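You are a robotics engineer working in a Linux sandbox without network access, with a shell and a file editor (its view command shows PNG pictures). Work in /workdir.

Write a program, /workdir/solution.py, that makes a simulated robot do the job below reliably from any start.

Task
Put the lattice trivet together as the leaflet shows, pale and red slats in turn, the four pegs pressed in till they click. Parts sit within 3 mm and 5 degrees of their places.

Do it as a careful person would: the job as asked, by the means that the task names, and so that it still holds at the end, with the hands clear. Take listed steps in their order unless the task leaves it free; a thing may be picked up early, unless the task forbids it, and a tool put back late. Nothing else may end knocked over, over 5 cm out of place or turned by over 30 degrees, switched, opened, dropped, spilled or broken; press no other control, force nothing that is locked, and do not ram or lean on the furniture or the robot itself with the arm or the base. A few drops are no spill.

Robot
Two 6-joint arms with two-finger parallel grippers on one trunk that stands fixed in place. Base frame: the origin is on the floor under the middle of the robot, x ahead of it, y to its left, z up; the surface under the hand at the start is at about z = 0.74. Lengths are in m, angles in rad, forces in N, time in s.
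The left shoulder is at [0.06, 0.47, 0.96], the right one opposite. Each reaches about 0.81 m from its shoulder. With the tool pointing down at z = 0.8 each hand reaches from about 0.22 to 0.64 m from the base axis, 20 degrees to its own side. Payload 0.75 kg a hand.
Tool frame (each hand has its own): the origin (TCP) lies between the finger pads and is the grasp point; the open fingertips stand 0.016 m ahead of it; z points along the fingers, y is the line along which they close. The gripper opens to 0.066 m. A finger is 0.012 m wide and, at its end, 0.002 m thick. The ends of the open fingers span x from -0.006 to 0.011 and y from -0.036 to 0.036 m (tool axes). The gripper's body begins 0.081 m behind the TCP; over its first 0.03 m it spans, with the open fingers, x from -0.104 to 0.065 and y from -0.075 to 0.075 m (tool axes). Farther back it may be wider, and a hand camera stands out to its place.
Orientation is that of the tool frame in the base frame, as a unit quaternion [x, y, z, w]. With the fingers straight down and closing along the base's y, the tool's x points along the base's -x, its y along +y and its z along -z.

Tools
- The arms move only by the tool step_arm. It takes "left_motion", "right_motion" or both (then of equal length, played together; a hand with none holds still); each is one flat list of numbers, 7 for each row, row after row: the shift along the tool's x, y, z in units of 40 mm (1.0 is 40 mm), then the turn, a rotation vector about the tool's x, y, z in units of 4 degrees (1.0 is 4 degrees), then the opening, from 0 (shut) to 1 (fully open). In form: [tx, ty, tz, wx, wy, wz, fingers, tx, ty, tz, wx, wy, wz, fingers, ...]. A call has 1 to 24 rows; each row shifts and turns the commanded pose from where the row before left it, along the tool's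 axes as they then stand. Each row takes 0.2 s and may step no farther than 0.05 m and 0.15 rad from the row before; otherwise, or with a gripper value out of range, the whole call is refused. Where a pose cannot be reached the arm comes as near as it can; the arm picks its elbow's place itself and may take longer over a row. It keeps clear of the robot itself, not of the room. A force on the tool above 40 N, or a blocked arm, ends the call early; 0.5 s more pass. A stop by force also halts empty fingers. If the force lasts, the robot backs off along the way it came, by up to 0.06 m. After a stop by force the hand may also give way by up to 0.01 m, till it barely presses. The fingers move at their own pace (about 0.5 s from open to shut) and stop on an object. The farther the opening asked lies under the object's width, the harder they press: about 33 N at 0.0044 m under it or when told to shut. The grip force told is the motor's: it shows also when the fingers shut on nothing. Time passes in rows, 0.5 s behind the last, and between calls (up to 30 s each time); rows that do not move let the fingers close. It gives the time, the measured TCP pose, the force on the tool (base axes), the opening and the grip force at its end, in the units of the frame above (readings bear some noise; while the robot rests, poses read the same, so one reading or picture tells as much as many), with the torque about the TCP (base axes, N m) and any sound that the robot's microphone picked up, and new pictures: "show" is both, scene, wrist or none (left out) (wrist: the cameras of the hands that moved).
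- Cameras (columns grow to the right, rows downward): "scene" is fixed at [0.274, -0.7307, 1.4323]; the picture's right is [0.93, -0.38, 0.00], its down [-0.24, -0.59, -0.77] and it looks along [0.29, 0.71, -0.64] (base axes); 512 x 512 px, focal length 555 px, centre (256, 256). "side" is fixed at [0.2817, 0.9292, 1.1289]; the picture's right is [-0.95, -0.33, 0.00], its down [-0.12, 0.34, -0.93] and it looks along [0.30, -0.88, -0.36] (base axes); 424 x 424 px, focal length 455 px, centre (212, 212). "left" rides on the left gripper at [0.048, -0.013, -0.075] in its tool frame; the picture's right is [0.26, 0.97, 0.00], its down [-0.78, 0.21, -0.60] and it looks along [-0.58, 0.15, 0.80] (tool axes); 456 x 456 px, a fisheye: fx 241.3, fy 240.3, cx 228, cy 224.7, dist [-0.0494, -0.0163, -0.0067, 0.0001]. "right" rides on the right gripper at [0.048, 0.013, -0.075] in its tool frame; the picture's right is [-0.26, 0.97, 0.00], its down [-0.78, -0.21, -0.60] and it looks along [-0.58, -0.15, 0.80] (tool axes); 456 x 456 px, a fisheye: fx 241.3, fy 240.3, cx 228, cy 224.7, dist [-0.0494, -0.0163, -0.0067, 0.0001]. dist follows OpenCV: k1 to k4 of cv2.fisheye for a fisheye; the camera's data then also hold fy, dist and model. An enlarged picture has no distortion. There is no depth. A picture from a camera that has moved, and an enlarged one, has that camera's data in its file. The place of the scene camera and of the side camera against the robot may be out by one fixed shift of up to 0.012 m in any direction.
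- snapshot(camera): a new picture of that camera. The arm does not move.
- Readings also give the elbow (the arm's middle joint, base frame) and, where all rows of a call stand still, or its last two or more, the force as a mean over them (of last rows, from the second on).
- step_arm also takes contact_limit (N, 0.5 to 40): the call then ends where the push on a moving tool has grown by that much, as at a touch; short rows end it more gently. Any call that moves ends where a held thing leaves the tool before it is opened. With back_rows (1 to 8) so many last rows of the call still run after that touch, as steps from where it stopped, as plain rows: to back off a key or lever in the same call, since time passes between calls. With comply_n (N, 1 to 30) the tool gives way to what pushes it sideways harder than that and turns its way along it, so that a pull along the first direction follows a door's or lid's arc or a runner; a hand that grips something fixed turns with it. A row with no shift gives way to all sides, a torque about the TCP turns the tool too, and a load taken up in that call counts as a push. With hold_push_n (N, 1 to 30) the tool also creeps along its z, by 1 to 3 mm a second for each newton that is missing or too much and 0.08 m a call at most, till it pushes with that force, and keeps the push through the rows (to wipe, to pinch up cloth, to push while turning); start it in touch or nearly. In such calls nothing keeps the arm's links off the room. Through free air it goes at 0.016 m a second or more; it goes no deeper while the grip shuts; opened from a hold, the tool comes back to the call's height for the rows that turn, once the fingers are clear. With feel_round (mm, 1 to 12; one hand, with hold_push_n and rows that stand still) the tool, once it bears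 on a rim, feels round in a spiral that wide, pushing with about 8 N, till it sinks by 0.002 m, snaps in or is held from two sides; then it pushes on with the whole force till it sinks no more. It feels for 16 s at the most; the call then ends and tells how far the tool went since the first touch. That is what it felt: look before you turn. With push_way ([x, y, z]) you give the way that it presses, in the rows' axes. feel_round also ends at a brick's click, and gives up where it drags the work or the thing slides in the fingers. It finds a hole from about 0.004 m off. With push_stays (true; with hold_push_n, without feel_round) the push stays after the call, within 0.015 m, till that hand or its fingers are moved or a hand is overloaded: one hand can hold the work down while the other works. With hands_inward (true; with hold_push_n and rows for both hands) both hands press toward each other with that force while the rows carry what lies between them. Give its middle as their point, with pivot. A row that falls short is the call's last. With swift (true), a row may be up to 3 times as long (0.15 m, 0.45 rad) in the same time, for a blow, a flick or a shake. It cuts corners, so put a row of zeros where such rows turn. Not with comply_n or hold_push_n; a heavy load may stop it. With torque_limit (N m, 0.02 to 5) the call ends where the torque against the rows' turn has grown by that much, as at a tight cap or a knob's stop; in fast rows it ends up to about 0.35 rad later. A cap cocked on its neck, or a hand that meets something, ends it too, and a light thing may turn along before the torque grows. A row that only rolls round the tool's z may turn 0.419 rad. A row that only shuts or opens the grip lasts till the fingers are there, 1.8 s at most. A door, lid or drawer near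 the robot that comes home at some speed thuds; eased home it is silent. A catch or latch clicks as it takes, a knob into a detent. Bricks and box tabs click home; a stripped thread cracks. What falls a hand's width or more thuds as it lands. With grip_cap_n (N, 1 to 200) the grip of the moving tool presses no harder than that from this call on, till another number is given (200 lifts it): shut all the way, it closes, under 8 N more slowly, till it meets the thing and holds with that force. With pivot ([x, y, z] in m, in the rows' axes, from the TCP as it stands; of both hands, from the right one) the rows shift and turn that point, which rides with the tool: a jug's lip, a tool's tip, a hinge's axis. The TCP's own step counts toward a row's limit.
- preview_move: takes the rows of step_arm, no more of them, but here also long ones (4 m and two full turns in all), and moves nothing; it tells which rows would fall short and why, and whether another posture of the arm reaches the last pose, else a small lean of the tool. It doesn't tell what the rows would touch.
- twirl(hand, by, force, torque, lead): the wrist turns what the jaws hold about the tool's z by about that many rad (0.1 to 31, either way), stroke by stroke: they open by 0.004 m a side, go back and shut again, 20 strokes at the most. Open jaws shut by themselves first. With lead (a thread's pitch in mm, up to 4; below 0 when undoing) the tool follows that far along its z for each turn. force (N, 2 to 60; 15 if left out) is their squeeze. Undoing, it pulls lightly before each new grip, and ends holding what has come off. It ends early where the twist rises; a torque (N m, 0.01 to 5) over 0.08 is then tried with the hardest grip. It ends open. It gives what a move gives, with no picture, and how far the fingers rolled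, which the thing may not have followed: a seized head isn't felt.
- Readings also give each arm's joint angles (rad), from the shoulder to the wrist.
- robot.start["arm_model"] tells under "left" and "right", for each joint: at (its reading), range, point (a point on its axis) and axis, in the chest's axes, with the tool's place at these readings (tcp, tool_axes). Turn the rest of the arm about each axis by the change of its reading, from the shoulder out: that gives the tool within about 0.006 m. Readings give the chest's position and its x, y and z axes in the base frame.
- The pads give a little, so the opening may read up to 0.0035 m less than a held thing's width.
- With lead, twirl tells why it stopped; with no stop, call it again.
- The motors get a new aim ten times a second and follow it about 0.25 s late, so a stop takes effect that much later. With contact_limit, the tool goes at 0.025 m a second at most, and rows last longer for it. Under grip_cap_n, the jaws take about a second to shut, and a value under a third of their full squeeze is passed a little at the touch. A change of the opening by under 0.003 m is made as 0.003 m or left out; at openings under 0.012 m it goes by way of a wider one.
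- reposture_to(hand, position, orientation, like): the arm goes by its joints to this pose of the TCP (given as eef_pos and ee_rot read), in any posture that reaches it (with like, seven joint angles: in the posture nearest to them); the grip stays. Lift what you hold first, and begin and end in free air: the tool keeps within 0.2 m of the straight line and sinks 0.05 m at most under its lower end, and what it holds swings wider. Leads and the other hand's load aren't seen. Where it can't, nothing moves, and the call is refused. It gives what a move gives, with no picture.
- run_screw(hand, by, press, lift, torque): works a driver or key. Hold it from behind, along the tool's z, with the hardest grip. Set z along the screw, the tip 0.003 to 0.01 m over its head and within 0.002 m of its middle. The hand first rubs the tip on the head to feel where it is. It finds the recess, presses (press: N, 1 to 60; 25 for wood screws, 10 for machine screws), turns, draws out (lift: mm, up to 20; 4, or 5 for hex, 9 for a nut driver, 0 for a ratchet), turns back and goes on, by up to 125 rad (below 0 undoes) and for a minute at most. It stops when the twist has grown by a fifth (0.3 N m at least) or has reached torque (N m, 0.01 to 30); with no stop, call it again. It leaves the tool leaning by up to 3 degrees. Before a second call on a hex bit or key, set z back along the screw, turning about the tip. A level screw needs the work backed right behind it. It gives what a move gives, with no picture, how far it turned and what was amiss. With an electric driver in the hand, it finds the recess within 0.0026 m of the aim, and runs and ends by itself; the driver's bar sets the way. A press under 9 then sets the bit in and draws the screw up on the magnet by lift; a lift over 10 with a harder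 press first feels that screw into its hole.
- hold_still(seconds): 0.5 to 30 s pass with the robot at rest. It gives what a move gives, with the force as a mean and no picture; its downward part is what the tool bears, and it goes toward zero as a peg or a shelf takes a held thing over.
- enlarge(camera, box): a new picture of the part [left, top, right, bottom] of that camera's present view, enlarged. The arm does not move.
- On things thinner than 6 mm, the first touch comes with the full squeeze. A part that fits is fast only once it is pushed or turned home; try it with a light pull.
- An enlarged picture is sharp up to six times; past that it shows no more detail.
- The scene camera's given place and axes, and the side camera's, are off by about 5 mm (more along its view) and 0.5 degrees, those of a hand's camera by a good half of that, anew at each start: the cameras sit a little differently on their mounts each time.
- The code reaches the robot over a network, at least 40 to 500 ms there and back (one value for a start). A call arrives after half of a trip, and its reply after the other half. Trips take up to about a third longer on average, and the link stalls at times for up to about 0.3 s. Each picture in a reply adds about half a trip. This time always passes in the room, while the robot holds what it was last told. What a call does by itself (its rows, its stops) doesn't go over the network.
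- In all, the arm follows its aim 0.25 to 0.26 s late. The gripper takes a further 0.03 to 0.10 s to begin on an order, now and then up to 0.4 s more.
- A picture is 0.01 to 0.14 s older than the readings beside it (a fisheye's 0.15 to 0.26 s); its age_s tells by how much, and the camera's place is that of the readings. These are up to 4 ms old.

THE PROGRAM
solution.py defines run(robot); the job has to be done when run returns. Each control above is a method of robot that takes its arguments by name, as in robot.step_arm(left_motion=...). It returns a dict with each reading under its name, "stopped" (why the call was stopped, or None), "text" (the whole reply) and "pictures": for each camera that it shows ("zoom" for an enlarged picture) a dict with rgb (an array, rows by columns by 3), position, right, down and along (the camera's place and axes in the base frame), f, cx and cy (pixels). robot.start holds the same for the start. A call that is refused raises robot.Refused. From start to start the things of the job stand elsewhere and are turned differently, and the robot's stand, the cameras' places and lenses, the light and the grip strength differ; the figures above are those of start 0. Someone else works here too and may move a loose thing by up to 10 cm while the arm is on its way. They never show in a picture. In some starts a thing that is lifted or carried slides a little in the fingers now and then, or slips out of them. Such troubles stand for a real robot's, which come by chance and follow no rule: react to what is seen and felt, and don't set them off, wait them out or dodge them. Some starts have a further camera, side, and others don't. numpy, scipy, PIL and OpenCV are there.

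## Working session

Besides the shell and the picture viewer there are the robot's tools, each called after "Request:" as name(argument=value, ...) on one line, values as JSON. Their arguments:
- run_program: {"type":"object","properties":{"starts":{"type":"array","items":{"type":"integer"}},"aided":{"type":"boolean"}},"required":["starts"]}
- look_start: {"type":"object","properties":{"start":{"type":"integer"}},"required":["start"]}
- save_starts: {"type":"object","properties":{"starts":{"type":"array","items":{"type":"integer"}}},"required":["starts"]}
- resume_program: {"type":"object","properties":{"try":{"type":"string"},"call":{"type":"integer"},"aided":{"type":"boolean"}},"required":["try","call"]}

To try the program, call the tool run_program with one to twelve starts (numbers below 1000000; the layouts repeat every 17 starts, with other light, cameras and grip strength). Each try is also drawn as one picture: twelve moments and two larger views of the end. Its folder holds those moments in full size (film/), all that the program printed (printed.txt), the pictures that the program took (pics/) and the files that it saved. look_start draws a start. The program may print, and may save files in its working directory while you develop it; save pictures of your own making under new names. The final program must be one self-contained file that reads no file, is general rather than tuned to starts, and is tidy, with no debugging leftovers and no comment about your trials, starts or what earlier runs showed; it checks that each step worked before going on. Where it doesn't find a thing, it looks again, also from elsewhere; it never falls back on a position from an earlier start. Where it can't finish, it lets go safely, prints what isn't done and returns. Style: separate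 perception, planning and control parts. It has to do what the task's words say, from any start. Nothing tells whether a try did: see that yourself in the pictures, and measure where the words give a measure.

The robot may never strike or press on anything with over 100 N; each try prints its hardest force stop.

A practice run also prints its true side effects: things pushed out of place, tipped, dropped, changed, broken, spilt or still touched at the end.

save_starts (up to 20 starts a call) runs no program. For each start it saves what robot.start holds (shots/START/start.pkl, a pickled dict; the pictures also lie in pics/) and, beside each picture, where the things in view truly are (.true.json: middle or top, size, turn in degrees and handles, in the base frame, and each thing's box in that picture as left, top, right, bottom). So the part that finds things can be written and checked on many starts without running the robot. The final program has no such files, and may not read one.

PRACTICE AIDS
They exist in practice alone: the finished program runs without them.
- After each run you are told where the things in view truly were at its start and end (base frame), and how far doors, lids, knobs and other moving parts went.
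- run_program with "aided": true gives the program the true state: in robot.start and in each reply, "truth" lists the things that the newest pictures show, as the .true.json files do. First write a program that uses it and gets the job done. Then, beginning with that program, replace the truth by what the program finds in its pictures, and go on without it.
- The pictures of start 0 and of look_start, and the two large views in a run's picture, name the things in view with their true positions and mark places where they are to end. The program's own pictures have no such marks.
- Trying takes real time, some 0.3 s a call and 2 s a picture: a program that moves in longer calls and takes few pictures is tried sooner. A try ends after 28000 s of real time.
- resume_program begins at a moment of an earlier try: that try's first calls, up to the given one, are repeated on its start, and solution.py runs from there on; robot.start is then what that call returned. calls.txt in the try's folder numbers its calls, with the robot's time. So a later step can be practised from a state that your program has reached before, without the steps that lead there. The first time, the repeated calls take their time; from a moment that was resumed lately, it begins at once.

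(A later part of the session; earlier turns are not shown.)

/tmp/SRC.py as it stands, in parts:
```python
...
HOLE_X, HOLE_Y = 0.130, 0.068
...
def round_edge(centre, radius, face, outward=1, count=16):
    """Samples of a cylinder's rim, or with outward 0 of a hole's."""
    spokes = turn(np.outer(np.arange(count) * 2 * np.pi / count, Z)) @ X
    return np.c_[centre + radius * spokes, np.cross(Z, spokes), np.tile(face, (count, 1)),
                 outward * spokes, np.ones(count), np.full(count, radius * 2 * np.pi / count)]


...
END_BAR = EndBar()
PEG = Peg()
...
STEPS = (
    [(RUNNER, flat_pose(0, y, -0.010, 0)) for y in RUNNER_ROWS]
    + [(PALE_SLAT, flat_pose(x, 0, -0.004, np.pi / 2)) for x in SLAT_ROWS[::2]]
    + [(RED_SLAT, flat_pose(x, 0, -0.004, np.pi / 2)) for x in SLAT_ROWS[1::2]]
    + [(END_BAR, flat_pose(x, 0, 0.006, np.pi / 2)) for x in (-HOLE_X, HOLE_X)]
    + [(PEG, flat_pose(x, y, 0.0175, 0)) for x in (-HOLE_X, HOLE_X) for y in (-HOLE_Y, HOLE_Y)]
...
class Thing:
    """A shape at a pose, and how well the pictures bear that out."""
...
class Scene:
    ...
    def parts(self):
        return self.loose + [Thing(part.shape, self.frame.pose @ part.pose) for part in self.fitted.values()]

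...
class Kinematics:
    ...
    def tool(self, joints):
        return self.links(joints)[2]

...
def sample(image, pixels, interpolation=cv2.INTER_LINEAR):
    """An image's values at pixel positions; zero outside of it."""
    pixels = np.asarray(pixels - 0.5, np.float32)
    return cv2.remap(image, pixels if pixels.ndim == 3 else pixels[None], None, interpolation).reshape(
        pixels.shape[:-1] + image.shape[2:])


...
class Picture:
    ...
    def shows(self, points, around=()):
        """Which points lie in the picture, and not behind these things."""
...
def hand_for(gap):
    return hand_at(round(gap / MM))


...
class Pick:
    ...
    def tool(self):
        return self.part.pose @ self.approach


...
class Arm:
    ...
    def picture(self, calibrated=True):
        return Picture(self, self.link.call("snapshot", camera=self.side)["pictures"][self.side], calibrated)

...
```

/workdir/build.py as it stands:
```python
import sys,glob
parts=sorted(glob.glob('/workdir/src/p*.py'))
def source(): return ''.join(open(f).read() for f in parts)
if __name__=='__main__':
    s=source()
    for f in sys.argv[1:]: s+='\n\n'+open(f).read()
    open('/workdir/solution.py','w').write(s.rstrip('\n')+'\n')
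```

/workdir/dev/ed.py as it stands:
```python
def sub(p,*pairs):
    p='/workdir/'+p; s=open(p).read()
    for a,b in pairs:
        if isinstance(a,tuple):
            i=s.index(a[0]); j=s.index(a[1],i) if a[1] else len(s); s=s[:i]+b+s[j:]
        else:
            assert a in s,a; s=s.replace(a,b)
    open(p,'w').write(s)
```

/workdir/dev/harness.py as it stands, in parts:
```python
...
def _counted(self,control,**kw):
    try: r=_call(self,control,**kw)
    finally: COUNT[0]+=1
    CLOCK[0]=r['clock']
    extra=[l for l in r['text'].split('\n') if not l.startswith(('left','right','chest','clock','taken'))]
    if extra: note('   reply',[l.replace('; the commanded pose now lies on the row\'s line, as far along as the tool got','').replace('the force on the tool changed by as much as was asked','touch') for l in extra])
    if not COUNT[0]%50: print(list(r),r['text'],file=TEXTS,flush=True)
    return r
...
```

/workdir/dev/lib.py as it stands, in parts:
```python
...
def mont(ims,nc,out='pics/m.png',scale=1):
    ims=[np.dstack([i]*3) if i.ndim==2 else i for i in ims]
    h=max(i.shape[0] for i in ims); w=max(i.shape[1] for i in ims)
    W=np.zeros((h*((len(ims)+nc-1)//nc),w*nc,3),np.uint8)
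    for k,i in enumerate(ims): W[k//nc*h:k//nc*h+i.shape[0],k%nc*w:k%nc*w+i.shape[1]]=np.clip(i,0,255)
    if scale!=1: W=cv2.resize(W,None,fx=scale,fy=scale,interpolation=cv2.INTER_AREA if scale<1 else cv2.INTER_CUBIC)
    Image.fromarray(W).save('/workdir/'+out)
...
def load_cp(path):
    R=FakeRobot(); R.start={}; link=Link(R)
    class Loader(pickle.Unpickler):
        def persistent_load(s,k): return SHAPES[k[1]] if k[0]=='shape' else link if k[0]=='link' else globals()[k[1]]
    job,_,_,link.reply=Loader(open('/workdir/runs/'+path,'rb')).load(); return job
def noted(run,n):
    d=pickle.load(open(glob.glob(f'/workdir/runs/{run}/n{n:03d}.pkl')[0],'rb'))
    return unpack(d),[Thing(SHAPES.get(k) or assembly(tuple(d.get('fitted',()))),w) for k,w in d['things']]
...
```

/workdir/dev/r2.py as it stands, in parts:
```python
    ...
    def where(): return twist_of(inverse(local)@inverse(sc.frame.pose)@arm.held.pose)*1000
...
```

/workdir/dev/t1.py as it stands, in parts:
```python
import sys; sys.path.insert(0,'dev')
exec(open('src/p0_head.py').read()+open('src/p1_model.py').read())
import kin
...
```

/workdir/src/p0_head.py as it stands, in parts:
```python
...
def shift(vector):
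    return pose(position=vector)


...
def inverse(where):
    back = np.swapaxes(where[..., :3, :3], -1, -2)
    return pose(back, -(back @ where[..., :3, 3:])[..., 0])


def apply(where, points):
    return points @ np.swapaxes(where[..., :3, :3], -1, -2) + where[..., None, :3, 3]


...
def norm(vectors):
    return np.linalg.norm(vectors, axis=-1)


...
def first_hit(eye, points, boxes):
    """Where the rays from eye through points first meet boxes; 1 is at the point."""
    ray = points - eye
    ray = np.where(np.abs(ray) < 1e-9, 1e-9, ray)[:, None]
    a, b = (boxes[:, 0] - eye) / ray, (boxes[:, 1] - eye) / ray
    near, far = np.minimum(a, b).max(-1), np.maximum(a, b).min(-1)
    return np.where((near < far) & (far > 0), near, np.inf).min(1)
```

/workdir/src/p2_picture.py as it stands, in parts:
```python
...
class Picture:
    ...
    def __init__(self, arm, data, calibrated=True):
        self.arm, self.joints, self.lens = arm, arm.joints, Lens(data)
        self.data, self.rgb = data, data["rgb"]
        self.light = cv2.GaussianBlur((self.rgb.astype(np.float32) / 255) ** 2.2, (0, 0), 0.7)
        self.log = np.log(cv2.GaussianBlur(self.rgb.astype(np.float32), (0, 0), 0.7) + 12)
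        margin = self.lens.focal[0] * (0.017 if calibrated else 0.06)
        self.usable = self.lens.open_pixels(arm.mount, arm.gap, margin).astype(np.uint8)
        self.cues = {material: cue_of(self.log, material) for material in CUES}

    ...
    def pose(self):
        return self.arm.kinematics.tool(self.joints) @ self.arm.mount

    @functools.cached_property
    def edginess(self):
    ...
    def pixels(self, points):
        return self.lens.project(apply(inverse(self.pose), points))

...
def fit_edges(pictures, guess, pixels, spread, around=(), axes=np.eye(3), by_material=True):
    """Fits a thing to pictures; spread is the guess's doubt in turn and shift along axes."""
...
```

```bash
cd /workdir; cat src/p6_skills.py
```

```text
# =============================================================================
# Control: moving about and looking
# =============================================================================

class Observer:
    """Moves both arms about freely, and keeps the scene up to date with their cameras."""

    def __init__(self, robot):
        self.link, self.scene = Link(robot), Scene()
        self.arms = [Arm(self.link, side) for side in ("left", "right")]
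        self.random = np.random.default_rng(0)
        self.sightings, self.stay = [], 0

    def other(self, arm):
        return self.arms[arm is self.arms[0]]

    def nearest_first(self, spot):
        return sorted(self.arms, key=lambda arm: (bool(arm.load), norm(arm.kinematics.shoulder - spot)))

    def travel(self, arm, joints):
        things = self.scene.things() + self.other(arm).bulk
        if not arm.follow(plan_route(arm, joints, things), pace=0.03 if arm.load else 0.045):
            raise Trouble(f"the {arm.side} arm was stopped on its way: {self.link.reply['stopped']}")

    def rest(self, arm):
        if np.abs(arm.joints - rest_posture(arm)).max() > 0.1:
            self.travel(arm, rest_posture(arm))

    def hover(self, arm, tool):
        """Takes the tool to a pose in free air, with the other arm out of the way."""
        self.rest(self.other(arm))
        self.travel(arm, arm.kinematics.joints(tool))
        arm.reposture(arm.command - arm.trim)

    def view(self, arm, points, distance, side=Z):
        """A picture of the points in a list, which is empty where the arm can't take one."""
        joints = plan_view(arm, points, self.scene.things(), distance, side)
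        if joints is None:
            return []
        self.hover(arm, arm.kinematics.tool(joints))
        return [arm.picture(calibrated=arm.table_colour is not None)]

    def two_views(self, points, distance):
        """Pictures of the points from either side of the nearest free arm."""
        arm = self.nearest_first(points.mean(0))[0]
        home = np.angle(as_complex(arm.kinematics.shoulder - points.mean(0)))
        bearings = home + np.array([-1, 1]) * self.random.uniform(0.7, 1.3)
        return [picture for bearing in bearings for picture in self.view(arm, points, distance, view_side(bearing, 0.55))]

    def watch(self, arm, spot):
        """Has the other arm look at a spot under an arm's hand from the side; tells whether it can."""
        helper = self.other(arm)
        across = unit(arm.tool[:3, 1] * [1, 1, 0])
        side = unit(across * np.sign(across @ (helper.kinematics.shoulder - spot)) + 0.6 * Z)
        for distance in (0.26, 0.36, 0.46):
            joints = plan_view(helper, square(spot, 0.05), self.scene.things() + arm.bulk, distance, side, arm.bulk[:2])
            if joints is not None:
                self.travel(helper, joints)
                return True
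        return False

    def locate_frame(self):
        """Looks for the frame where it was, and then all over the table."""
        scene = self.scene
        spots = [[x, y, TABLE] for y in (0, 0.2, -0.2, 0.4, -0.4) for x in (0.5, 0.36)]
        for spot in np.array(([scene.frame.position] * 2 if scene.frame else []) + spots):
            side = view_side(self.random.uniform(0, 2 * np.pi), 0.2)
            for picture in self.view(self.nearest_first(spot)[0], square(spot, 0.17), 0.3, side):
                frame = find_frame(picture, yaw_of(scene.frame.pose) if scene.frame else 0, scene.fitted)
                note('locate', frame and (frame.position * 1000, yaw_of(frame.pose) / DEG, frame.match), picture=picture, things=[frame] if frame else [])
                if frame:
                    scene.frame = Thing(FRAME, frame.pose)
                    return
        raise Trouble("the frame is not in sight")

    def calibrate(self, views):
        """Looks at the empty frame from many sides, till both arms' kinematics agree about it."""
        scene = self.scene
        for _ in range(4):
            pictures = {arm: [] for arm in self.arms}
            for arm, distance in itertools.product(self.arms, np.resize([0.25, 0.17, 0.2, 0.28], views)):
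                side = view_side(2.4 * len(self.sightings) + self.random.uniform(-0.3, 0.3), 0.5)
                for picture in self.view(arm, apply(scene.frame.pose, FRAME.edges[::12, :3]), distance, side):
                    pictures[arm].append(picture)
                    frame = find_frame(picture, yaw_of(scene.frame.pose), ())
                    if frame:
                        scene.frame.pose = frame.pose
                        self.sightings.append(Sighting(picture, frame, self.stay))
            for arm in self.arms:
                if arm.table_colour is None and len(pictures[arm]) > 2:
                    arm.mount = locate_camera(arm, pictures[arm])
            if self.sightings:
                scene.frame.pose, trust = calibrate(self.arms, self.sightings)
                self.stay = self.sightings[-1].stay
                note('calibrated', (trust * 10).astype(int), [s.stay for s in self.sightings], scene.frame.position * 1000, yaw_of(scene.frame.pose) / DEG)
                if min(trust @ [seen.arm is arm for seen in self.sightings] for arm in self.arms) > 3.3:
                    for arm in self.arms:
                        if arm.table_colour is None:
                            arm.table_colour = table_colour(pictures[arm], scene.frame)
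                    return
            self.locate_frame()
        raise Trouble("the hand cameras do not agree about the frame")

    def overview(self, spread):
        """Pictures of the whole table; spread varies where they are taken from."""
        pictures = []
        for arm in self.arms:
            for x, y in ((0.30, 0.14), (0.46, 0.14), (0.66, 0.16), (0.70, 0.40), (0.56, 0.32), (0.42, 0.42)):
                spot = np.array([x, -arm.kinematics.sign * y, TABLE]) + spread * self.random.uniform(-0.04, 0.04, 3) * [1, 1, 0]
                side = view_side(self.random.uniform(0, 2 * np.pi), 0.3 * spread)
                pictures += self.view(arm, square(spot, 0.12), 0.28 - 0.04 * spread, side)
        return pictures

    def survey(self, shapes=KINDS):
        """Looks over the table for the parts of these shapes that are missing, and at first for the fixtures."""
        scene, first = self.scene, self.scene.table is None
        pictures = self.overview(0 if first else 1)
        note('survey', pictures=pictures)
        if first:
            scene.table, scene.fixtures = find_fixtures(pictures)
        scene.loose += find_parts(pictures, scene, shapes)
        note('found', [(f.shape.name[:3], *(f.position * 1000).astype(int).tolist(), int(np.arccos(f.pose[2, 2]) / DEG), round(float(merit(f)), 2)) for f in scene.loose])

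    def search(self, spot, radius, shape):
        """Looks at a place from two sides, and finds the loose parts of a shape there anew."""
        scene, spot = self.scene, np.r_[spot[:2], TABLE + 0.02]
        reach = radius + shape.size[0] / 2
        pictures = self.two_views(square(spot, 0.7 * reach), min(0.11 + 0.8 * reach, 0.28))
        scene.loose = [part for part in scene.loose if part.shape is not shape or norm(part.position - spot) > 0.6 * radius]
        found = find_parts(pictures, scene, [shape], norm(map_points(spot[2]) - spot) < reach + 0.015)
        for picture in pictures:
            note('search', spot * 1000, radius, [(f.shape.name, (f.position * 1000).round(), int(np.arccos(f.pose[2, 2]) / DEG), round(float(f.score), 2), round(float(f.match), 2)) for f in found], picture=picture, things=found)
        for part in found:
            part.inspected = radius < 0.07
        scene.loose += found

    def check_load(self, arm):
        """Measures how the part sits in the fingers; gives the picture."""
        picture = arm.picture()
        seen = fit_held(picture, arm.held)
        note('load', seen.match, seen.seen, twist_of(inverse(arm.tool) @ seen.pose @ inverse(arm.load.pose)) * 1000, arm.gap, picture=picture, things=[seen])
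        if seen.shape is PEG:
            close_up = arm.close_up(seen.points)
            seen = fit_held_closely(close_up, [arm.held, seen])
            note('closely', seen.match, seen.seen, twist_of(inverse(arm.tool) @ seen.pose @ inverse(arm.load.pose)) * 1000, picture=close_up, things=[seen])
        if seen.match > 0.4:
            arm.load.pose = inverse(arm.tool) @ seen.pose
        return picture

    def check_frame(self, picture):
        """Measures the frame's place anew; tells whether it was near where it had been."""
        scene, arm = self.scene, picture.arm
        seen = track_trivet(picture, scene.frame.pose, scene.fitted, [arm.held] if arm.load else [])
        note('frame', seen.match, seen.seen, twist_of(inverse(scene.frame.pose) @ seen.pose) * 1000, picture=picture, things=[seen])
        if seen.match > 0.42:
            scene.frame.pose = seen.pose
            return True
        before = scene.frame.pose
        self.locate_frame()
        if norm(twist_of(inverse(before) @ scene.frame.pose) * [0, 0, 0.15, 1, 1, 0]) > 0.02:
            raise Trouble("the frame has been moved")
        return False

    def check_seat(self, step, pictures):
        """Whether the part of a step lies in its place; if not, it no longer counts as fitted."""
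        scene, (shape, place) = self.scene, STEPS[step]
        pictures = pictures + self.two_views(apply(scene.frame.pose @ place, shape.points), 0.1 + 0.45 * shape.size[0])[:2]
        del scene.fitted[step]
        seen = fit_seated(pictures, shape, scene.frame.pose @ place, scene.things())
        offsets = seen.points - apply(scene.frame.pose @ place, shape.points)
        for picture in pictures:
            note('seat', step, seen.match, seen.seen, twist_of(inverse(scene.frame.pose @ place) @ seen.pose) * 1000, picture=picture, things=[seen])
        if seen.match > 0.35 and norm(offsets).max() < 0.0045:
            scene.fitted[step] = Thing(shape, inverse(scene.frame.pose) @ seen.pose)
        return step in scene.fitted


# =============================================================================
# Control: the hands' skills
# =============================================================================

HOVER = 0.045
TOUCH = 14


class Worker(Observer):
    """What the hands can do with the parts; each skill checks its outcome and updates the scene."""

    def close_on(self, arm, tool, span, things):
        """Goes in along the fingers, as far open as there is room for, and grips."""
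        plays = np.array([PICK_PLAY, 0.004, 0.005, 0.007, 0.009])
        room = [hand_clearance(tool, span + 2 * play, things, enough=0.002, floor=-np.inf) for play in plays]
        arm.opening = min((span + 2 * plays[room > room[0] - 0.0003].max()) / FULL_OPENING, 1)
        arm.line(tool @ shift(-0.030 * Z))
        arm.ease(tool @ shift(-0.018 * Z))
        arm.line(tool, SLOW, contact_limit=TOUCH)
        note('close_on', twist_of(inverse(tool) @ arm.tool) * 1000, self.link.reply['stopped'])
        if norm(arm.tool[:3, 3] - tool[:3, 3]) < 0.005:
            arm.grip(0)
            note('gap', arm.gap)
            if EMPTY_GAP < arm.gap < span + 0.005:
                return
        self.let_go(arm, span)
        raise Trouble("the fingers missed their hold")

    def let_go(self, arm, width):
        """Opens a little, draws back along the fingers, and opens fully."""
        arm.load = None
        arm.grip(width + 2 * RELEASE_PLAY + 0.002)
        arm.line(arm.tool @ shift(-0.025 * Z))
        arm.opening = 1.0
        arm.line(shift(0.015 * Z) @ arm.tool @ shift(-0.025 * Z), still=2)

    def pick(self, pick):
        arm, part = pick.arm, pick.part
        self.hover(arm, shift(0.015 * Z) @ pick.tool @ shift(-HOVER * Z))
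        things = self.scene.things(without=part)
        picture = arm.picture()
        seen = fit_resting(picture, part, things)
        note('pick', part.shape.name, seen.score, seen.match, seen.seen, twist_of(inverse(part.pose) @ seen.pose) * 1000, picture=picture, things=[seen])
        if merit(seen) < 0.25:
            raise Trouble(f"the {part.shape.name} is not where it was")
        if isinstance(part.shape, NotchedBar):
            turned = fit_resting(picture, Thing(part.shape, seen.pose @ spin(X, np.pi)), things)
            note('turned', merit(seen), merit(turned))
            if merit(turned) > merit(seen) + 0.03:
                raise Trouble(f"the {part.shape.name} lies the other way up")
        part.pose = seen.pose
        self.close_on(arm, pick.tool, pick.span, things)
        self.scene.loose.remove(part)
        arm.load = pick.load
        arm.line(shift(0.05 * Z) @ arm.tool)
        self.check_load(arm)

    def set_down(self, arm):
        """Lays the load on a free spot; gives that spot."""
        tool = plan_set_down(arm, self.scene)
        self.hover(arm, shift(0.04 * Z) @ tool)
        arm.line(shift(0.012 * Z) @ tool)
        arm.line(tool, SLOW, contact_limit=8)
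        self.scene.loose.append(arm.held)
        self.let_go(arm, arm.gap)
        return self.scene.loose[-1].position

    def hand_over(self, giver, steps):
        """Passes the load to the other hand, and gives that hand's arm."""
        taker, shape = self.other(giver), giver.load.shape
        onward = fitting_costs(self.arms, self.scene, steps)
        cost, give, take, width = plan_handover(giver, taker, giver.load, giver.gap, self.scene, onward)
        note('handover', cost, width)
        if give is None:
            raise Trouble(f"no way to hand the {shape.name} over")
        self.hover(giver, give)
        self.check_load(giver)
        self.travel(taker, taker.kinematics.joints(giver.held.pose @ take @ shift(-0.06 * Z)))
        taker.reposture(taker.command - taker.trim)
        picture, hand = taker.picture(), Thing(hand_for(giver.gap), giver.tool)
        seen = fit_edges([picture], giver.held, 12, (0.02,) * 3 + (0.003,) * 3, [hand])
        note('offer', seen.score, seen.match, seen.seen, twist_of(inverse(giver.held.pose) @ seen.pose) * 1000, picture=picture, things=[seen])
        self.close_on(taker, (seen if seen.match > 0.4 else giver.held).pose @ take, width, [hand])
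        taker.load = Thing(shape, inverse(take))
        self.let_go(giver, giver.gap)
        self.rest(giver)
        self.check_load(taker)
        return taker

    def enter(self, arm, stages):
        """Works the load down through these stages; tells whether the hand got to the last."""
        arm.ease(shift(0.007 * Z) @ stages[0][0])
        arm.ease(stages[0][0])
        note('entry', twist_of(inverse(stages[0][0]) @ arm.tool) * 1000, arm.force)
        for stage in stages:
            options = {"contact_limit": 8} if stage is stages[-1] else {}
            arm.follow(arm.kinematics.joints(stage), SLOW, **options)
            note('stage', (arm.tool - stage[-1])[:3, 3] * 1000, arm.force)
            if arm.tool[2, 3] - stage[-1, 2, 3] > (0.003 if arm.load.shape is PEG else 0.0045):
                return False
        return True

    def hole_offset(self, arm, step):
        """How far the end bar's hole lies from where the peg of a step belongs."""
        scene, hole = self.scene, self.scene.frame.pose @ STEPS[step][1] @ shift(-PEG.HEAD / 2 * Z)
        bar = min((part for part in scene.parts() if part.shape is END_BAR), key=lambda bar: norm(bar.position - hole[:3, 3]))
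        picture = arm.close_up(square(hole[:3, 3], 0.022))
        seen = fit_edges([picture], bar, 8, (1e-4, 1e-4, 0.01, 0.003, 0.003, 1e-4), [arm.held], by_material=False)
        offset = min(apply(seen.pose, np.outer([-HOLE_Y, HOLE_Y], X)) - hole[:3, 3], key=norm) * [1, 1, 0]
        note('hole', seen.match, offset * 1000, picture=picture, things=[seen])
        return offset * (seen.match > 0.4 and norm(offset) < 0.006)

    def fit(self, arm, steps):
        """Sets the load into the place of one of these steps, and gives that step."""
        scene, shape = self.scene, arm.load.shape
        for attempt in range(5):
            cost, step, place = plan_fitting(arm, scene, steps)
            note('fit', shape.name, step, cost, arm.side, np.arccos(-(place @ inverse(arm.load.pose))[2, 2].clip(-1, 1)) / DEG)
            if not np.isfinite(cost):
                break
            place, upright = inverse(scene.frame.pose) @ place, inverse(scene.frame.pose) @ release_place(scene, step)
            aside = -0.04 * np.sign(place[0, 3]) * X * (shape is END_BAR)
            self.hover(arm, scene.frame.pose @ shift(HOVER * Z + aside) @ place @ inverse(arm.load.pose))
            if not self.check_frame(self.check_load(arm)):
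                continue
            stages = plan_entry(arm, scene.frame.pose @ place, scene.frame.pose @ upright, 1 + 0.4 * attempt)
            if shape is PEG:
                stages[0] = shift(self.hole_offset(arm, step)) @ stages[0]
            if shape is END_BAR:
                arm.line(shift(0.02 * Z) @ stages[0][0])
            down = self.enter(arm, stages)
            if down and shape is not PEG:
                self.check_load(arm)
                misfit = (arm.held.points - apply(scene.frame.pose @ place, shape.points))[:, 2]
                note('down', down, misfit.min() * 1000, misfit.max() * 1000)
                down = misfit.max() < 0.007
            if down:
                self.release(arm)
                scene.fitted[step] = Thing(*STEPS[step])
                return step
            arm.line(shift(0.03 * Z) @ arm.tool)
        raise Trouble(f"the {shape.name} does not go into its place")

    def release(self, arm):
        """Lets go of a fitted part; a runner, which went in tilted, is helped to drop."""
        width = arm.gap
        if arm.load.shape is RUNNER:
            arm.load = None
            arm.grip(0.016)
            arm.follow(arm.kinematics.joints(arm.tool @ shift(np.outer([4, -4, 0], Y) * MM)), SLOW)
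        self.let_go(arm, width)

    def press(self, step):
        """Pushes a peg down with the shut fingertips; tells whether it clicked."""
        arm, press = plan_press(self.arms, self.scene, step)
        self.hover(arm, self.scene.frame.pose @ shift(0.055 * Z) @ press)
        if not self.check_frame(arm.picture()):
            return False
        tool, arm.opening = self.scene.frame.pose @ press, 0.0
        note('press', arm.side, np.arccos(-tool[2, 2].clip(-1, 1)) / DEG)
        arm.line(shift(0.028 * Z) @ tool, still=3)
        arm.ease(shift(0.017 * Z) @ tool)
        arm.line(tool, SLOW, contact_limit=6)
        note('touch', (arm.tool - tool)[:3, 3] * 1000, arm.force)
        for force in range(6, 36, 3):
            done = arm.bear_down(tool, force)
            note('push', force, twist_of(inverse(tool) @ arm.tool)[:3] * 1000, (arm.tool - tool)[:3, 3] * 1000, arm.force)
            if not done or arm.force[2] > 29:
                break
        home = arm.tool[2, 3] - tool[2, 3] < 0.003
        arm.trim = np.zeros(6)
        arm.line(shift(0.03 * Z) @ tool)
        arm.opening = 1.0
        arm.line(shift(0.055 * Z) @ tool, still=2)
        return home

    def drag(self, arm, tools):
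        """Grips the frame's wall at the first of these poses and pulls it through the others."""
        scene, before = self.scene, self.scene.frame.pose
        self.hover(arm, shift(0.015 * Z) @ tools[0] @ shift(-HOVER * Z))
        if not self.check_frame(arm.picture()):
            return
        tools = scene.frame.pose @ inverse(before) @ tools
        self.close_on(arm, tools[0], 0.010, scene.things(without=scene.frame))
        grasp = inverse(scene.frame.pose) @ arm.tool
        arm.follow(arm.kinematics.joints(tools[1:]), pace=0.012)
        note('drag', twist_of(inverse(tools[-1]) @ arm.tool) * 1000, arm.force, self.link.reply['stopped'])
        scene.frame.pose = arm.tool @ inverse(grasp)
        self.stay += 1
        self.let_go(arm, 0.016)
        self.locate_frame()
```

```bash
cd /workdir; cat dev/e5.py dev/nn.py; grep -v reply runs/036_start12/notes.txt | tail -22 | cut -c1-200; cd dev; python3 nn.py 036_start12 120 121 122 123 124 125 126 127
```

```text
from lib import *
run='036_start12'; job=load_cp(run+'/cp_574.pkl'); sc=job.scene
hole=(sc.frame.pose @ STEPS[10][1] @ shift(-PEG.HEAD / 2 * Z))[:3,3]
bar=min((p for p in sc.parts() if p.shape is END_BAR),key=lambda b:norm(b.position-hole))
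ims=[]
for a,b in ((121,122),(123,124),(125,126),(127,128)):
    (p,(peg,tr)),(q,_)=noted(run,a),noted(run,b)
    hand=Thing(hand_for(p.arm.gap),p.arm.tool)
    out=[]
    for pic in (p,q):
        f=fit_edges([pic],bar,20,(1e-4,1e-4,1e-4,.002,.002,.002),[peg,hand],by_material=False)
        g=fit_edges([pic],peg,12,(.01,.01,.01,.002,.002,.002),[hand] if pic is q else [],by_material=False)
        h=min(apply(f.pose,np.array([[-HOLE_Y,0,.006],[HOLE_Y,0,.006],[-HOLE_Y,0,-.006],[HOLE_Y,0,-.006]]))-hole,key=norm)
        t=(apply(g.pose,PEG.tip[None])-apply(peg.pose,PEG.tip[None]))[0]
        ray=unit(hole-pic.pose[:3,3]); d=t-h; d-=ray*(d@ray)
        print(a,'hole',h*1000,round(f.match,2),'tip',t*1000,round(g.match,2),'rel',d*1000,'ray',ray,(apply(peg.pose,PEG.tip[None])[0]-hole)*1000)
        if a==123:
            im=draw(pic,[f,g],2,); c=(pic.pixels(hole[None]+.012*Z)[0]*2).astype(int); ims.append(cv2.copyMakeBorder(im,400,400,400,400,0)[c[1]+30:c[1]+770,c[0]+100:c[0]+700])
mont(ims,2)
from lib import *
run=sys.argv[1]; ims=[]; ns=[int(n) for n in sys.argv[2:] if n.isdigit()]
for n in ns:
    p,T=noted(run,n); im=draw(p,[] if 'raw' in sys.argv else T,2); im=im[100:800,100:800].copy() if 'crop' in sys.argv else im; cv2.putText(im,str(n),(10,50),0,1.6,(255,255,255),3); ims.append(im)
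mont(ims,4 if len(ims) in(4,7,8) or len(ims)>9 else min(3,len(ims)),scale=.5 if len(ims)>2 else .8)
#558  PICK peg left [542.4 399.6 749.5] 0.218 0.018 0.018 15.689
#562 [n114] pick peg 0.629 0.687 0.826 [-99.8  34.4  22.9   1.2  -0.   -0.5]
#565  close_on [-1.7 -1.   4.9  0.8 -0.7 -1. ] None
#566  gap 0.016
#568 [n115] load 0.813 0.616 [ -6.7 -22.2  11.5  -1.    0.1  -1.1] 0.016
#569 [n116] closely 0.803 0.627 [ -8.4 -22.6  14.3  -1.    0.   -1.3]
#573 [n117] load 0.924 0.625 [-1.5  5.1  2.6  0.3 -0.4 -0.4] 0.016
#574 [n118] closely 0.712 0.627 [ 1.9  6.8 -3.3  0.6 -0.1 -1.1]
#574 [n119] frame 0.718 0.475 [ 3.1 -0.6  1.9  0.6 -0.5  0.6]
#574  == checkpoint hover clock 1334 cpu 10
#575  watch True [ 352.9 -132.9  894.3] [209.8  56.2 777.1]
#576 [n120] wide
#578 [n121] 30 [-1.   0.4 28.1] [-4.2  5.5  1.9]
#579 [n122] 30 [-1.   0.4 28.1] [-4.2  5.5  1.9]
#581 [n123] 23 [ 1.7 -0.3 23.2] [-2.8  4.1  1.6]
#582 [n124] 23 [ 1.7 -0.3 23.2] [-2.8  4.1  1.6]
#584 [n125] touch [ 2.1 -2.3 18. ] [ 0.5 -2.1  1.8]
#585 [n126] touch [ 2.1 -2.3 18. ] [ 0.5 -2.1  1.8]
#587 [n127] up [ 0.8  1.4 21.2] [ 5.1 -5.1 -5.4]
#588 [n128] up [ 0.8  1.4 21.2] [ 5.1 -5.1 -5.4]
#590 [n129] pushed [-0.8  1.5  5.6] [-3.6  4.4  2.3]
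#591 [n130] pushed [-0.8  1.5  5.6] [-3.6  4.4  2.3]
```

View /workdir/pics/m.png

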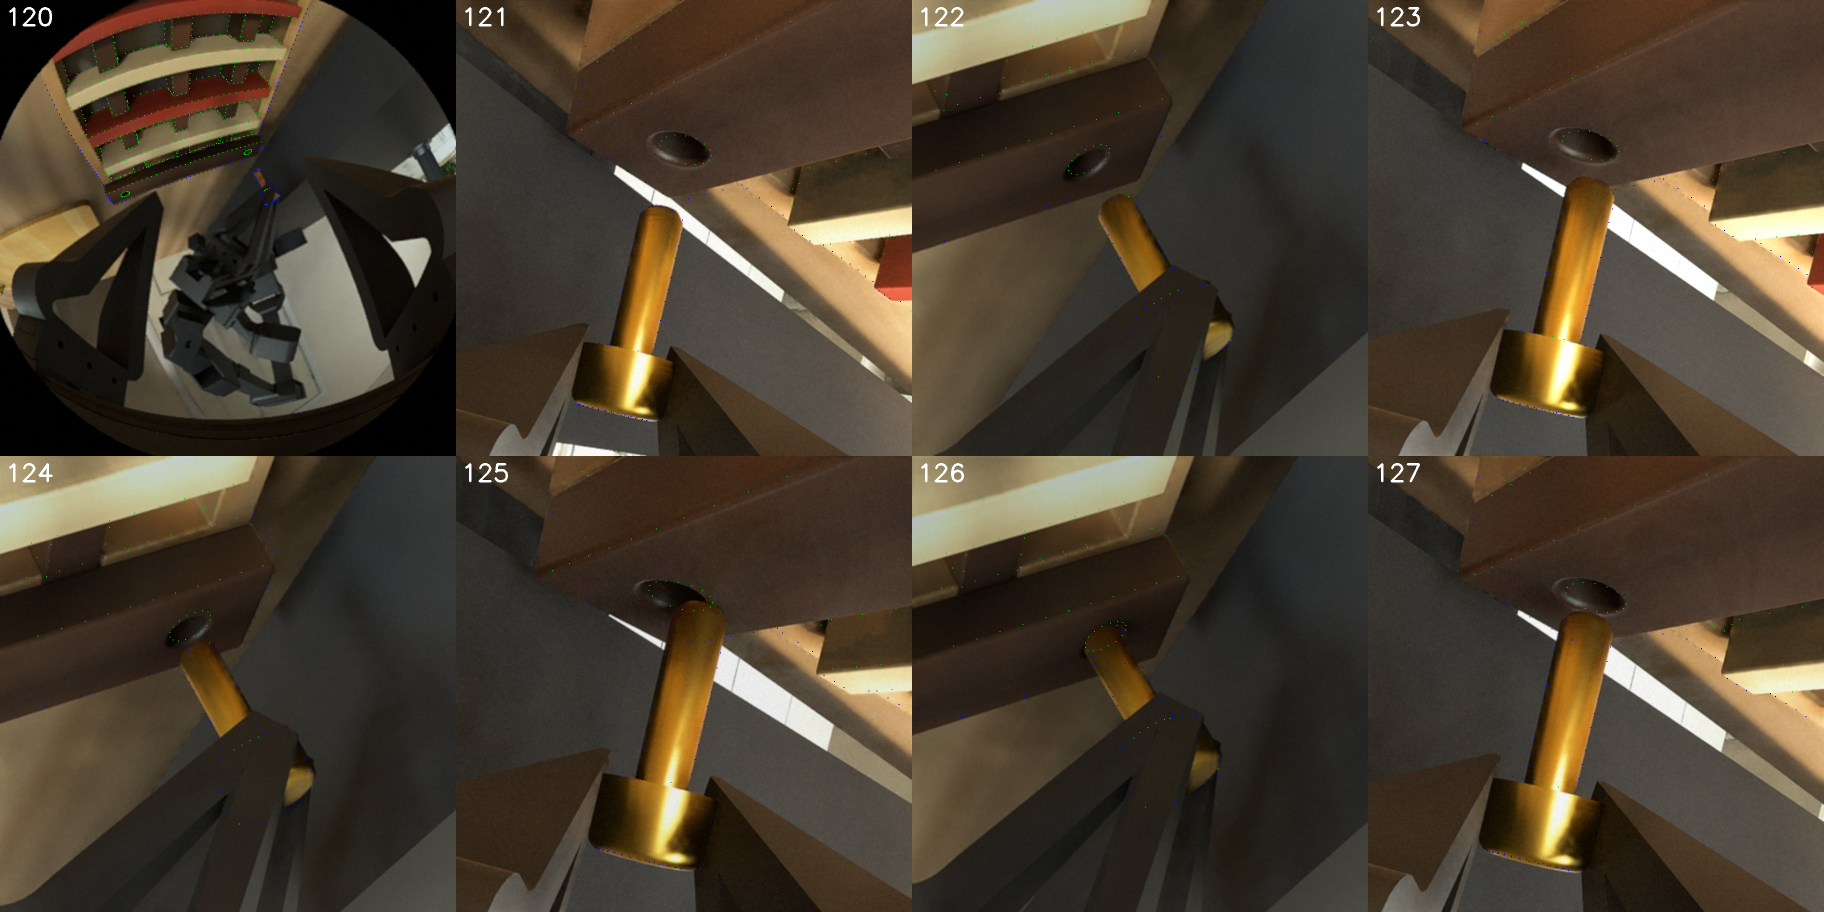

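```bash
cd /workdir/dev; python3 e5.py
```

```text
121 hole [-0.3   0.04 -0.39] 0.0 tip [0.2  0.28 0.01] 0.87 rel [ 0.12 -0.18  0.12] ray [-0.59 -0.67 -0.44] [-1.09  0.61 11.06]
121 hole [-0.31  2.35 -0.66] 0.49 tip [ 0.76 -0.78 -0.17] 0.79 rel [-0.57 -0.97 -0.85] ray [-0.54  0.71 -0.44] [-1.09  0.61 11.06]
123 hole [-0.3   0.04 -0.39] 0.0 tip [0.2  0.36 0.01] 0.87 rel [ 0.07 -0.14  0.12] ray [-0.62 -0.68 -0.4 ] [ 1.96 -0.37  6.22]
123 hole [ 0.12  1.54 -0.37] 0.44 tip [ 0.05 -0.21 -0.48] 0.73 rel [-0.71 -0.93 -0.62] ray [-0.55  0.71 -0.44] [ 1.96 -0.37  6.22]
125 hole [-0.3   0.04 -0.39] 0.0 tip [0.53 0.81 0.24] 0.75 rel [ 0.01 -0.1   0.18] ray [-0.64 -0.68 -0.35] [ 2.26 -2.76  1.07]
125 hole [-0.91  2.35 -0.8 ] 0.52 tip [ 0.27  1.14 -0.53] 0.68 rel [ 0.29 -0.05 -0.44] ray [-0.54  0.71 -0.44] [ 2.26 -2.76  1.07]
127 hole [-0.3   0.04 -0.39] 0.0 tip [0.82 1.08 0.32] 0.77 rel [ 0.09 -0.11  0.06] ray [-0.61 -0.69 -0.39] [1.09 1.53 4.18]
127 hole [-0.17  2.01 -0.73] 0.47 tip [ 0.43 -0.4   0.01] 0.71 rel [-0.68 -0.72 -0.31] ray [-0.54  0.71 -0.44] [1.09 1.53 4.18]
```

```bash
cd /workdir/dev; python3 - <<'E'
from ed import sub
sub('src/p0_head.py',("""    return np.where((near < far) & (far > 0), near, np.inf).min(1)""","""    return np.where((near < far) & (near > 0), near, np.inf).min(1)"""))
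sub('src/p2_picture.py',("""        self.data, self.rgb = data, data["rgb"]
""","""        self.data, self.rgb, self.offset = data, data["rgb"], pose()
"""),("""        return self.arm.kinematics.tool(self.joints) @ self.arm.mount

    @functools""","""        return self.offset @ self.arm.kinematics.tool(self.joints) @ self.arm.mount

    def align(self, seen, where):
        \"\"\"Corrects the picture's pose so that a thing seen in it lies at a given pose.\"\"\"
        self.offset = where @ inverse(seen.pose) @ self.offset

    @functools"""))
sub('dev/harness.py',("""if not l.startswith(('left','right','chest','clock','taken'))]""","""if not l.startswith(('left','right','chest','clock','taken')) and 'stops so far' not in l and 'times; it has an f' not in l and l.strip()]"""))
E
cat > e7.py <<'E'
from lib import *
run='036_start12'; job=load_cp(run+'/cp_574.pkl'); sc=job.scene
hole=(sc.frame.pose @ STEPS[10][1] @ shift(-PEG.HEAD / 2 * Z))[:3,3]
bar=min((p for p in sc.parts() if p.shape is END_BAR),key=lambda b:norm(b.position-hole))
ims=[]
for a,b in ((121,122),(123,124)):
    (p,(peg,tr)),(q,_)=noted(run,a),noted(run,b)
    hand=Thing(hand_for(p.arm.gap),p.arm.tool)
    for pic in (p,q):
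        f=fit_edges([pic],bar,20,(1e-4,1e-4,1e-4,.002,.002,.002),[peg,hand],by_material=False)
        h=min(apply(f.pose,np.array([[-HOLE_Y,0,.006],[HOLE_Y,0,.006],[-HOLE_Y,0,-.006],[HOLE_Y,0,-.006]])),key=lambda x:norm(x-hole))
        print(f.match,(h-hole)*1000,pic.lens.focal,norm(pic.pose[:3,3]-hole))
        c=pic.pixels(h[None])[0]; r=48
        x0,y0=(c-r).astype(int); im=cv2.copyMakeBorder(pic.rgb,100,100,100,100,0)[y0+100:y0+100+2*r,x0+100:x0+100+2*r]
        im=np.clip(im*(110/np.median(im)),0,255).astype(np.uint8); im=cv2.resize(im,None,fx=5,fy=5,interpolation=cv2.INTER_CUBIC); ims.append(im.copy())
        for rad,col in ((.0047,(0,255,0)),(.0057,(0,0,255))):
            for u,v in (pic.pixels(round_edge(h,rad,Z,count=24)[:,:3])-[x0,y0])*5: cv2.circle(im,(int(u),int(v)),2,col,-1)
        ims.append(im)
mont(ims,4)
E
python3 e7.py
```

```text
0.47849575867031974 [-1.26 -0.52 -0.64] [518.2 518.2] 0.1067671291429141
0.4946781462945401 [-0.31  2.35 -0.66] [1211.3 1211.3] 0.26421693998842755
0.45330097749652454 [-1.01 -0.44 -0.37] [577.1 577.1] 0.10591479333539064
0.44389788946512115 [ 0.12  1.54 -0.37] [1205.7 1205.7] 0.2640549192723692
```

View /workdir/pics/m.png

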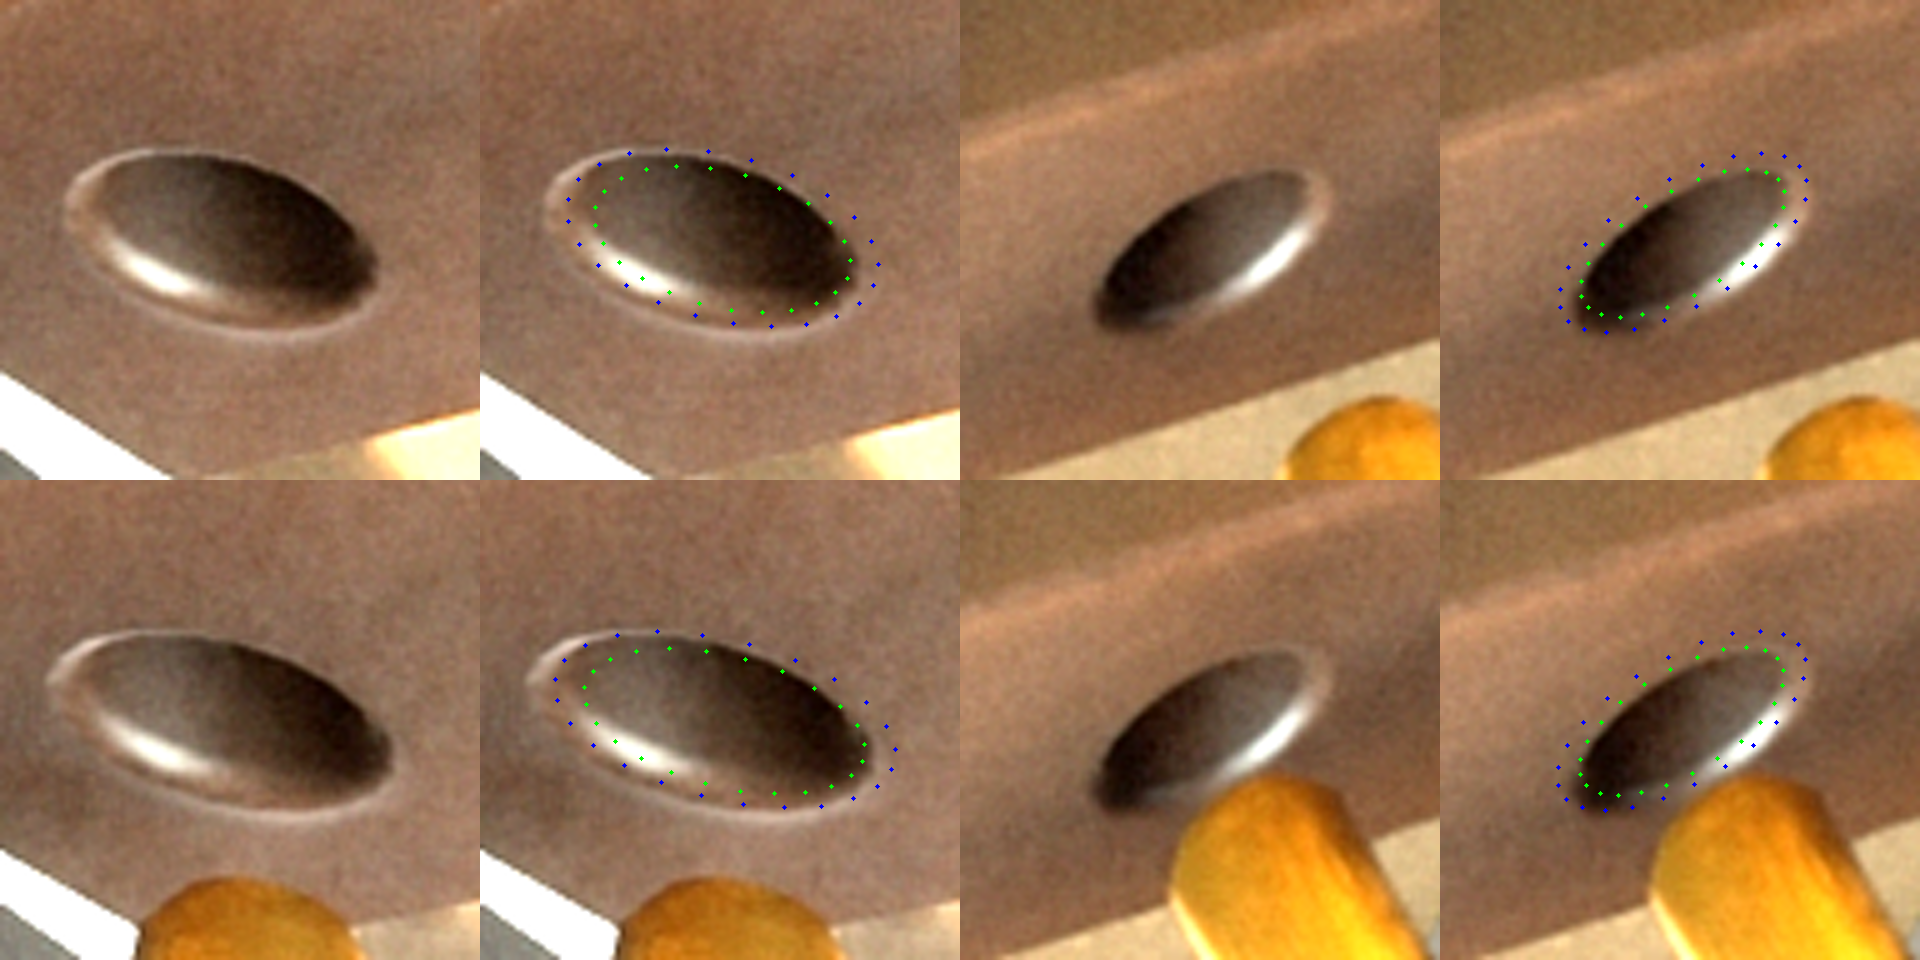

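```bash
cd /workdir/dev; grep -h ' hole ' ../runs/035_start12/notes.txt | cut -c1-80 | head -40 | awk '{printf "%s ",$2}'; cat > e8.py <<'E'
from lib import *
def find_hole(picture, spot, around, reach=0.005):
    cell=0.0002; n=int((reach+0.009)/cell)
    grid=(np.indices((2*n+1,)*2).transpose(1,2,0)-n)*cell
    points=spot+np.dstack([grid,0*grid[...,0]])
    colours=cv2.GaussianBlur(sample(picture.log,picture.pixels(points)).mean(2),(0,0),1)
    shown=picture.shows(points.reshape(-1,3),around).reshape(colours.shape).astype(np.float32)
    odd=np.clip(np.abs(colours-np.median(colours[shown>0]))/0.12,0,1)
    radius=norm(grid[n-45:n+46,n-45:n+46])
    inner,outer=[cv2.filter2D(odd*shown,-1,np.float32(k))/(cv2.filter2D(shown,-1,np.float32(k))+1e-3) for k in (radius<0.0057,(radius>0.0059)&(radius<0.0075))]
    sc=(inner-outer)*(norm(grid)<reach)
    best=np.unravel_index(np.argmax(sc),sc.shape)
    return points[best],sc[best],colours,odd*shown,best
items=[]
run='036_start12'; job=load_cp(run+'/cp_574.pkl'); sc=job.scene
hole=(sc.frame.pose @ STEPS[10][1] @ shift(-PEG.HEAD / 2 * Z))[:3,3]
for n in (121,122,123,124,127,128):
    p,(peg,tr)=noted(run,n); items.append((p,hole,[peg]))
for l in [l for l in open('../runs/035_start12/notes.txt') if ' hole ' in l][::3][:10]:
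    p,(bar,)=noted('035_start12',int(l.split('[n')[1][:3]))
    c=p.pose[:3,3]+p.pose[:3,2]*.1
    items.append((p,min(apply(bar.pose,np.outer([-HOLE_Y,HOLE_Y],X))+.006*Z,key=lambda x:norm(p.pixels(x[None])[0]-228)),[]))
ims=[]
for p,h,ar in items:
    t=time.time(); s,q,col,odd,best=find_hole(p,h,ar); print((s-h)*1000,round(q,2),round(time.time()-t,2))
    for im in (np.clip(128+(col-np.median(col))*200,0,255),odd*255):
        im=cv2.resize(np.dstack([im]*3).astype(np.uint8),None,fx=1.6,fy=1.6); cv2.circle(im,(int(best[1]*1.6+1),int(best[0]*1.6+1)),46,(0,255,0)); ims.append(im)
mont(ims,8)
E
python3 e8.py
```

```text
[n117] [n121] [n125] [n129] [n133] [n142] [n146] [n150] [n154] [n158] [n175] [n179] [n183] [n187] [n191] [n200] [n204] [n208] [n212] [n216] [n225] [n229] [n251] [n255] [n259] [n263] [n267] [n276] [n280] [n284] [n288] [n292] [n302] [n306] [n310] [n314] [n318] [n334] [n338] [n342] [-1.4 -0.8  0. ] 0.36 0.02
[-0.2  2.2  0. ] 0.49 0.02
[-0.4  1.4  0. ] 0.32 0.02
[0.2 2.2 0. ] 0.45 0.02
[0.4 0.2 0. ] 0.31 0.02
[0.6 1.8 0. ] 0.39 0.02
[-0.2 -0.4  0. ] 0.47 0.01
[ 0.  -0.4  0. ] 0.46 0.01
[-0.2  0.2  0. ] 0.43 0.01
[-0.2 -0.4  0. ] 0.45 0.01
[-0.6 -0.6  0. ] 0.49 0.01
[-0.6 -0.6  0. ] 0.53 0.01
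[-0.2 -0.4  0. ] 0.46 0.01
[ 0.  -0.4  0. ] 0.47 0.01
[0.6 0.4 0. ] 0.64 0.01
[ 0.4 -3.6  0. ] 0.41 0.01
```

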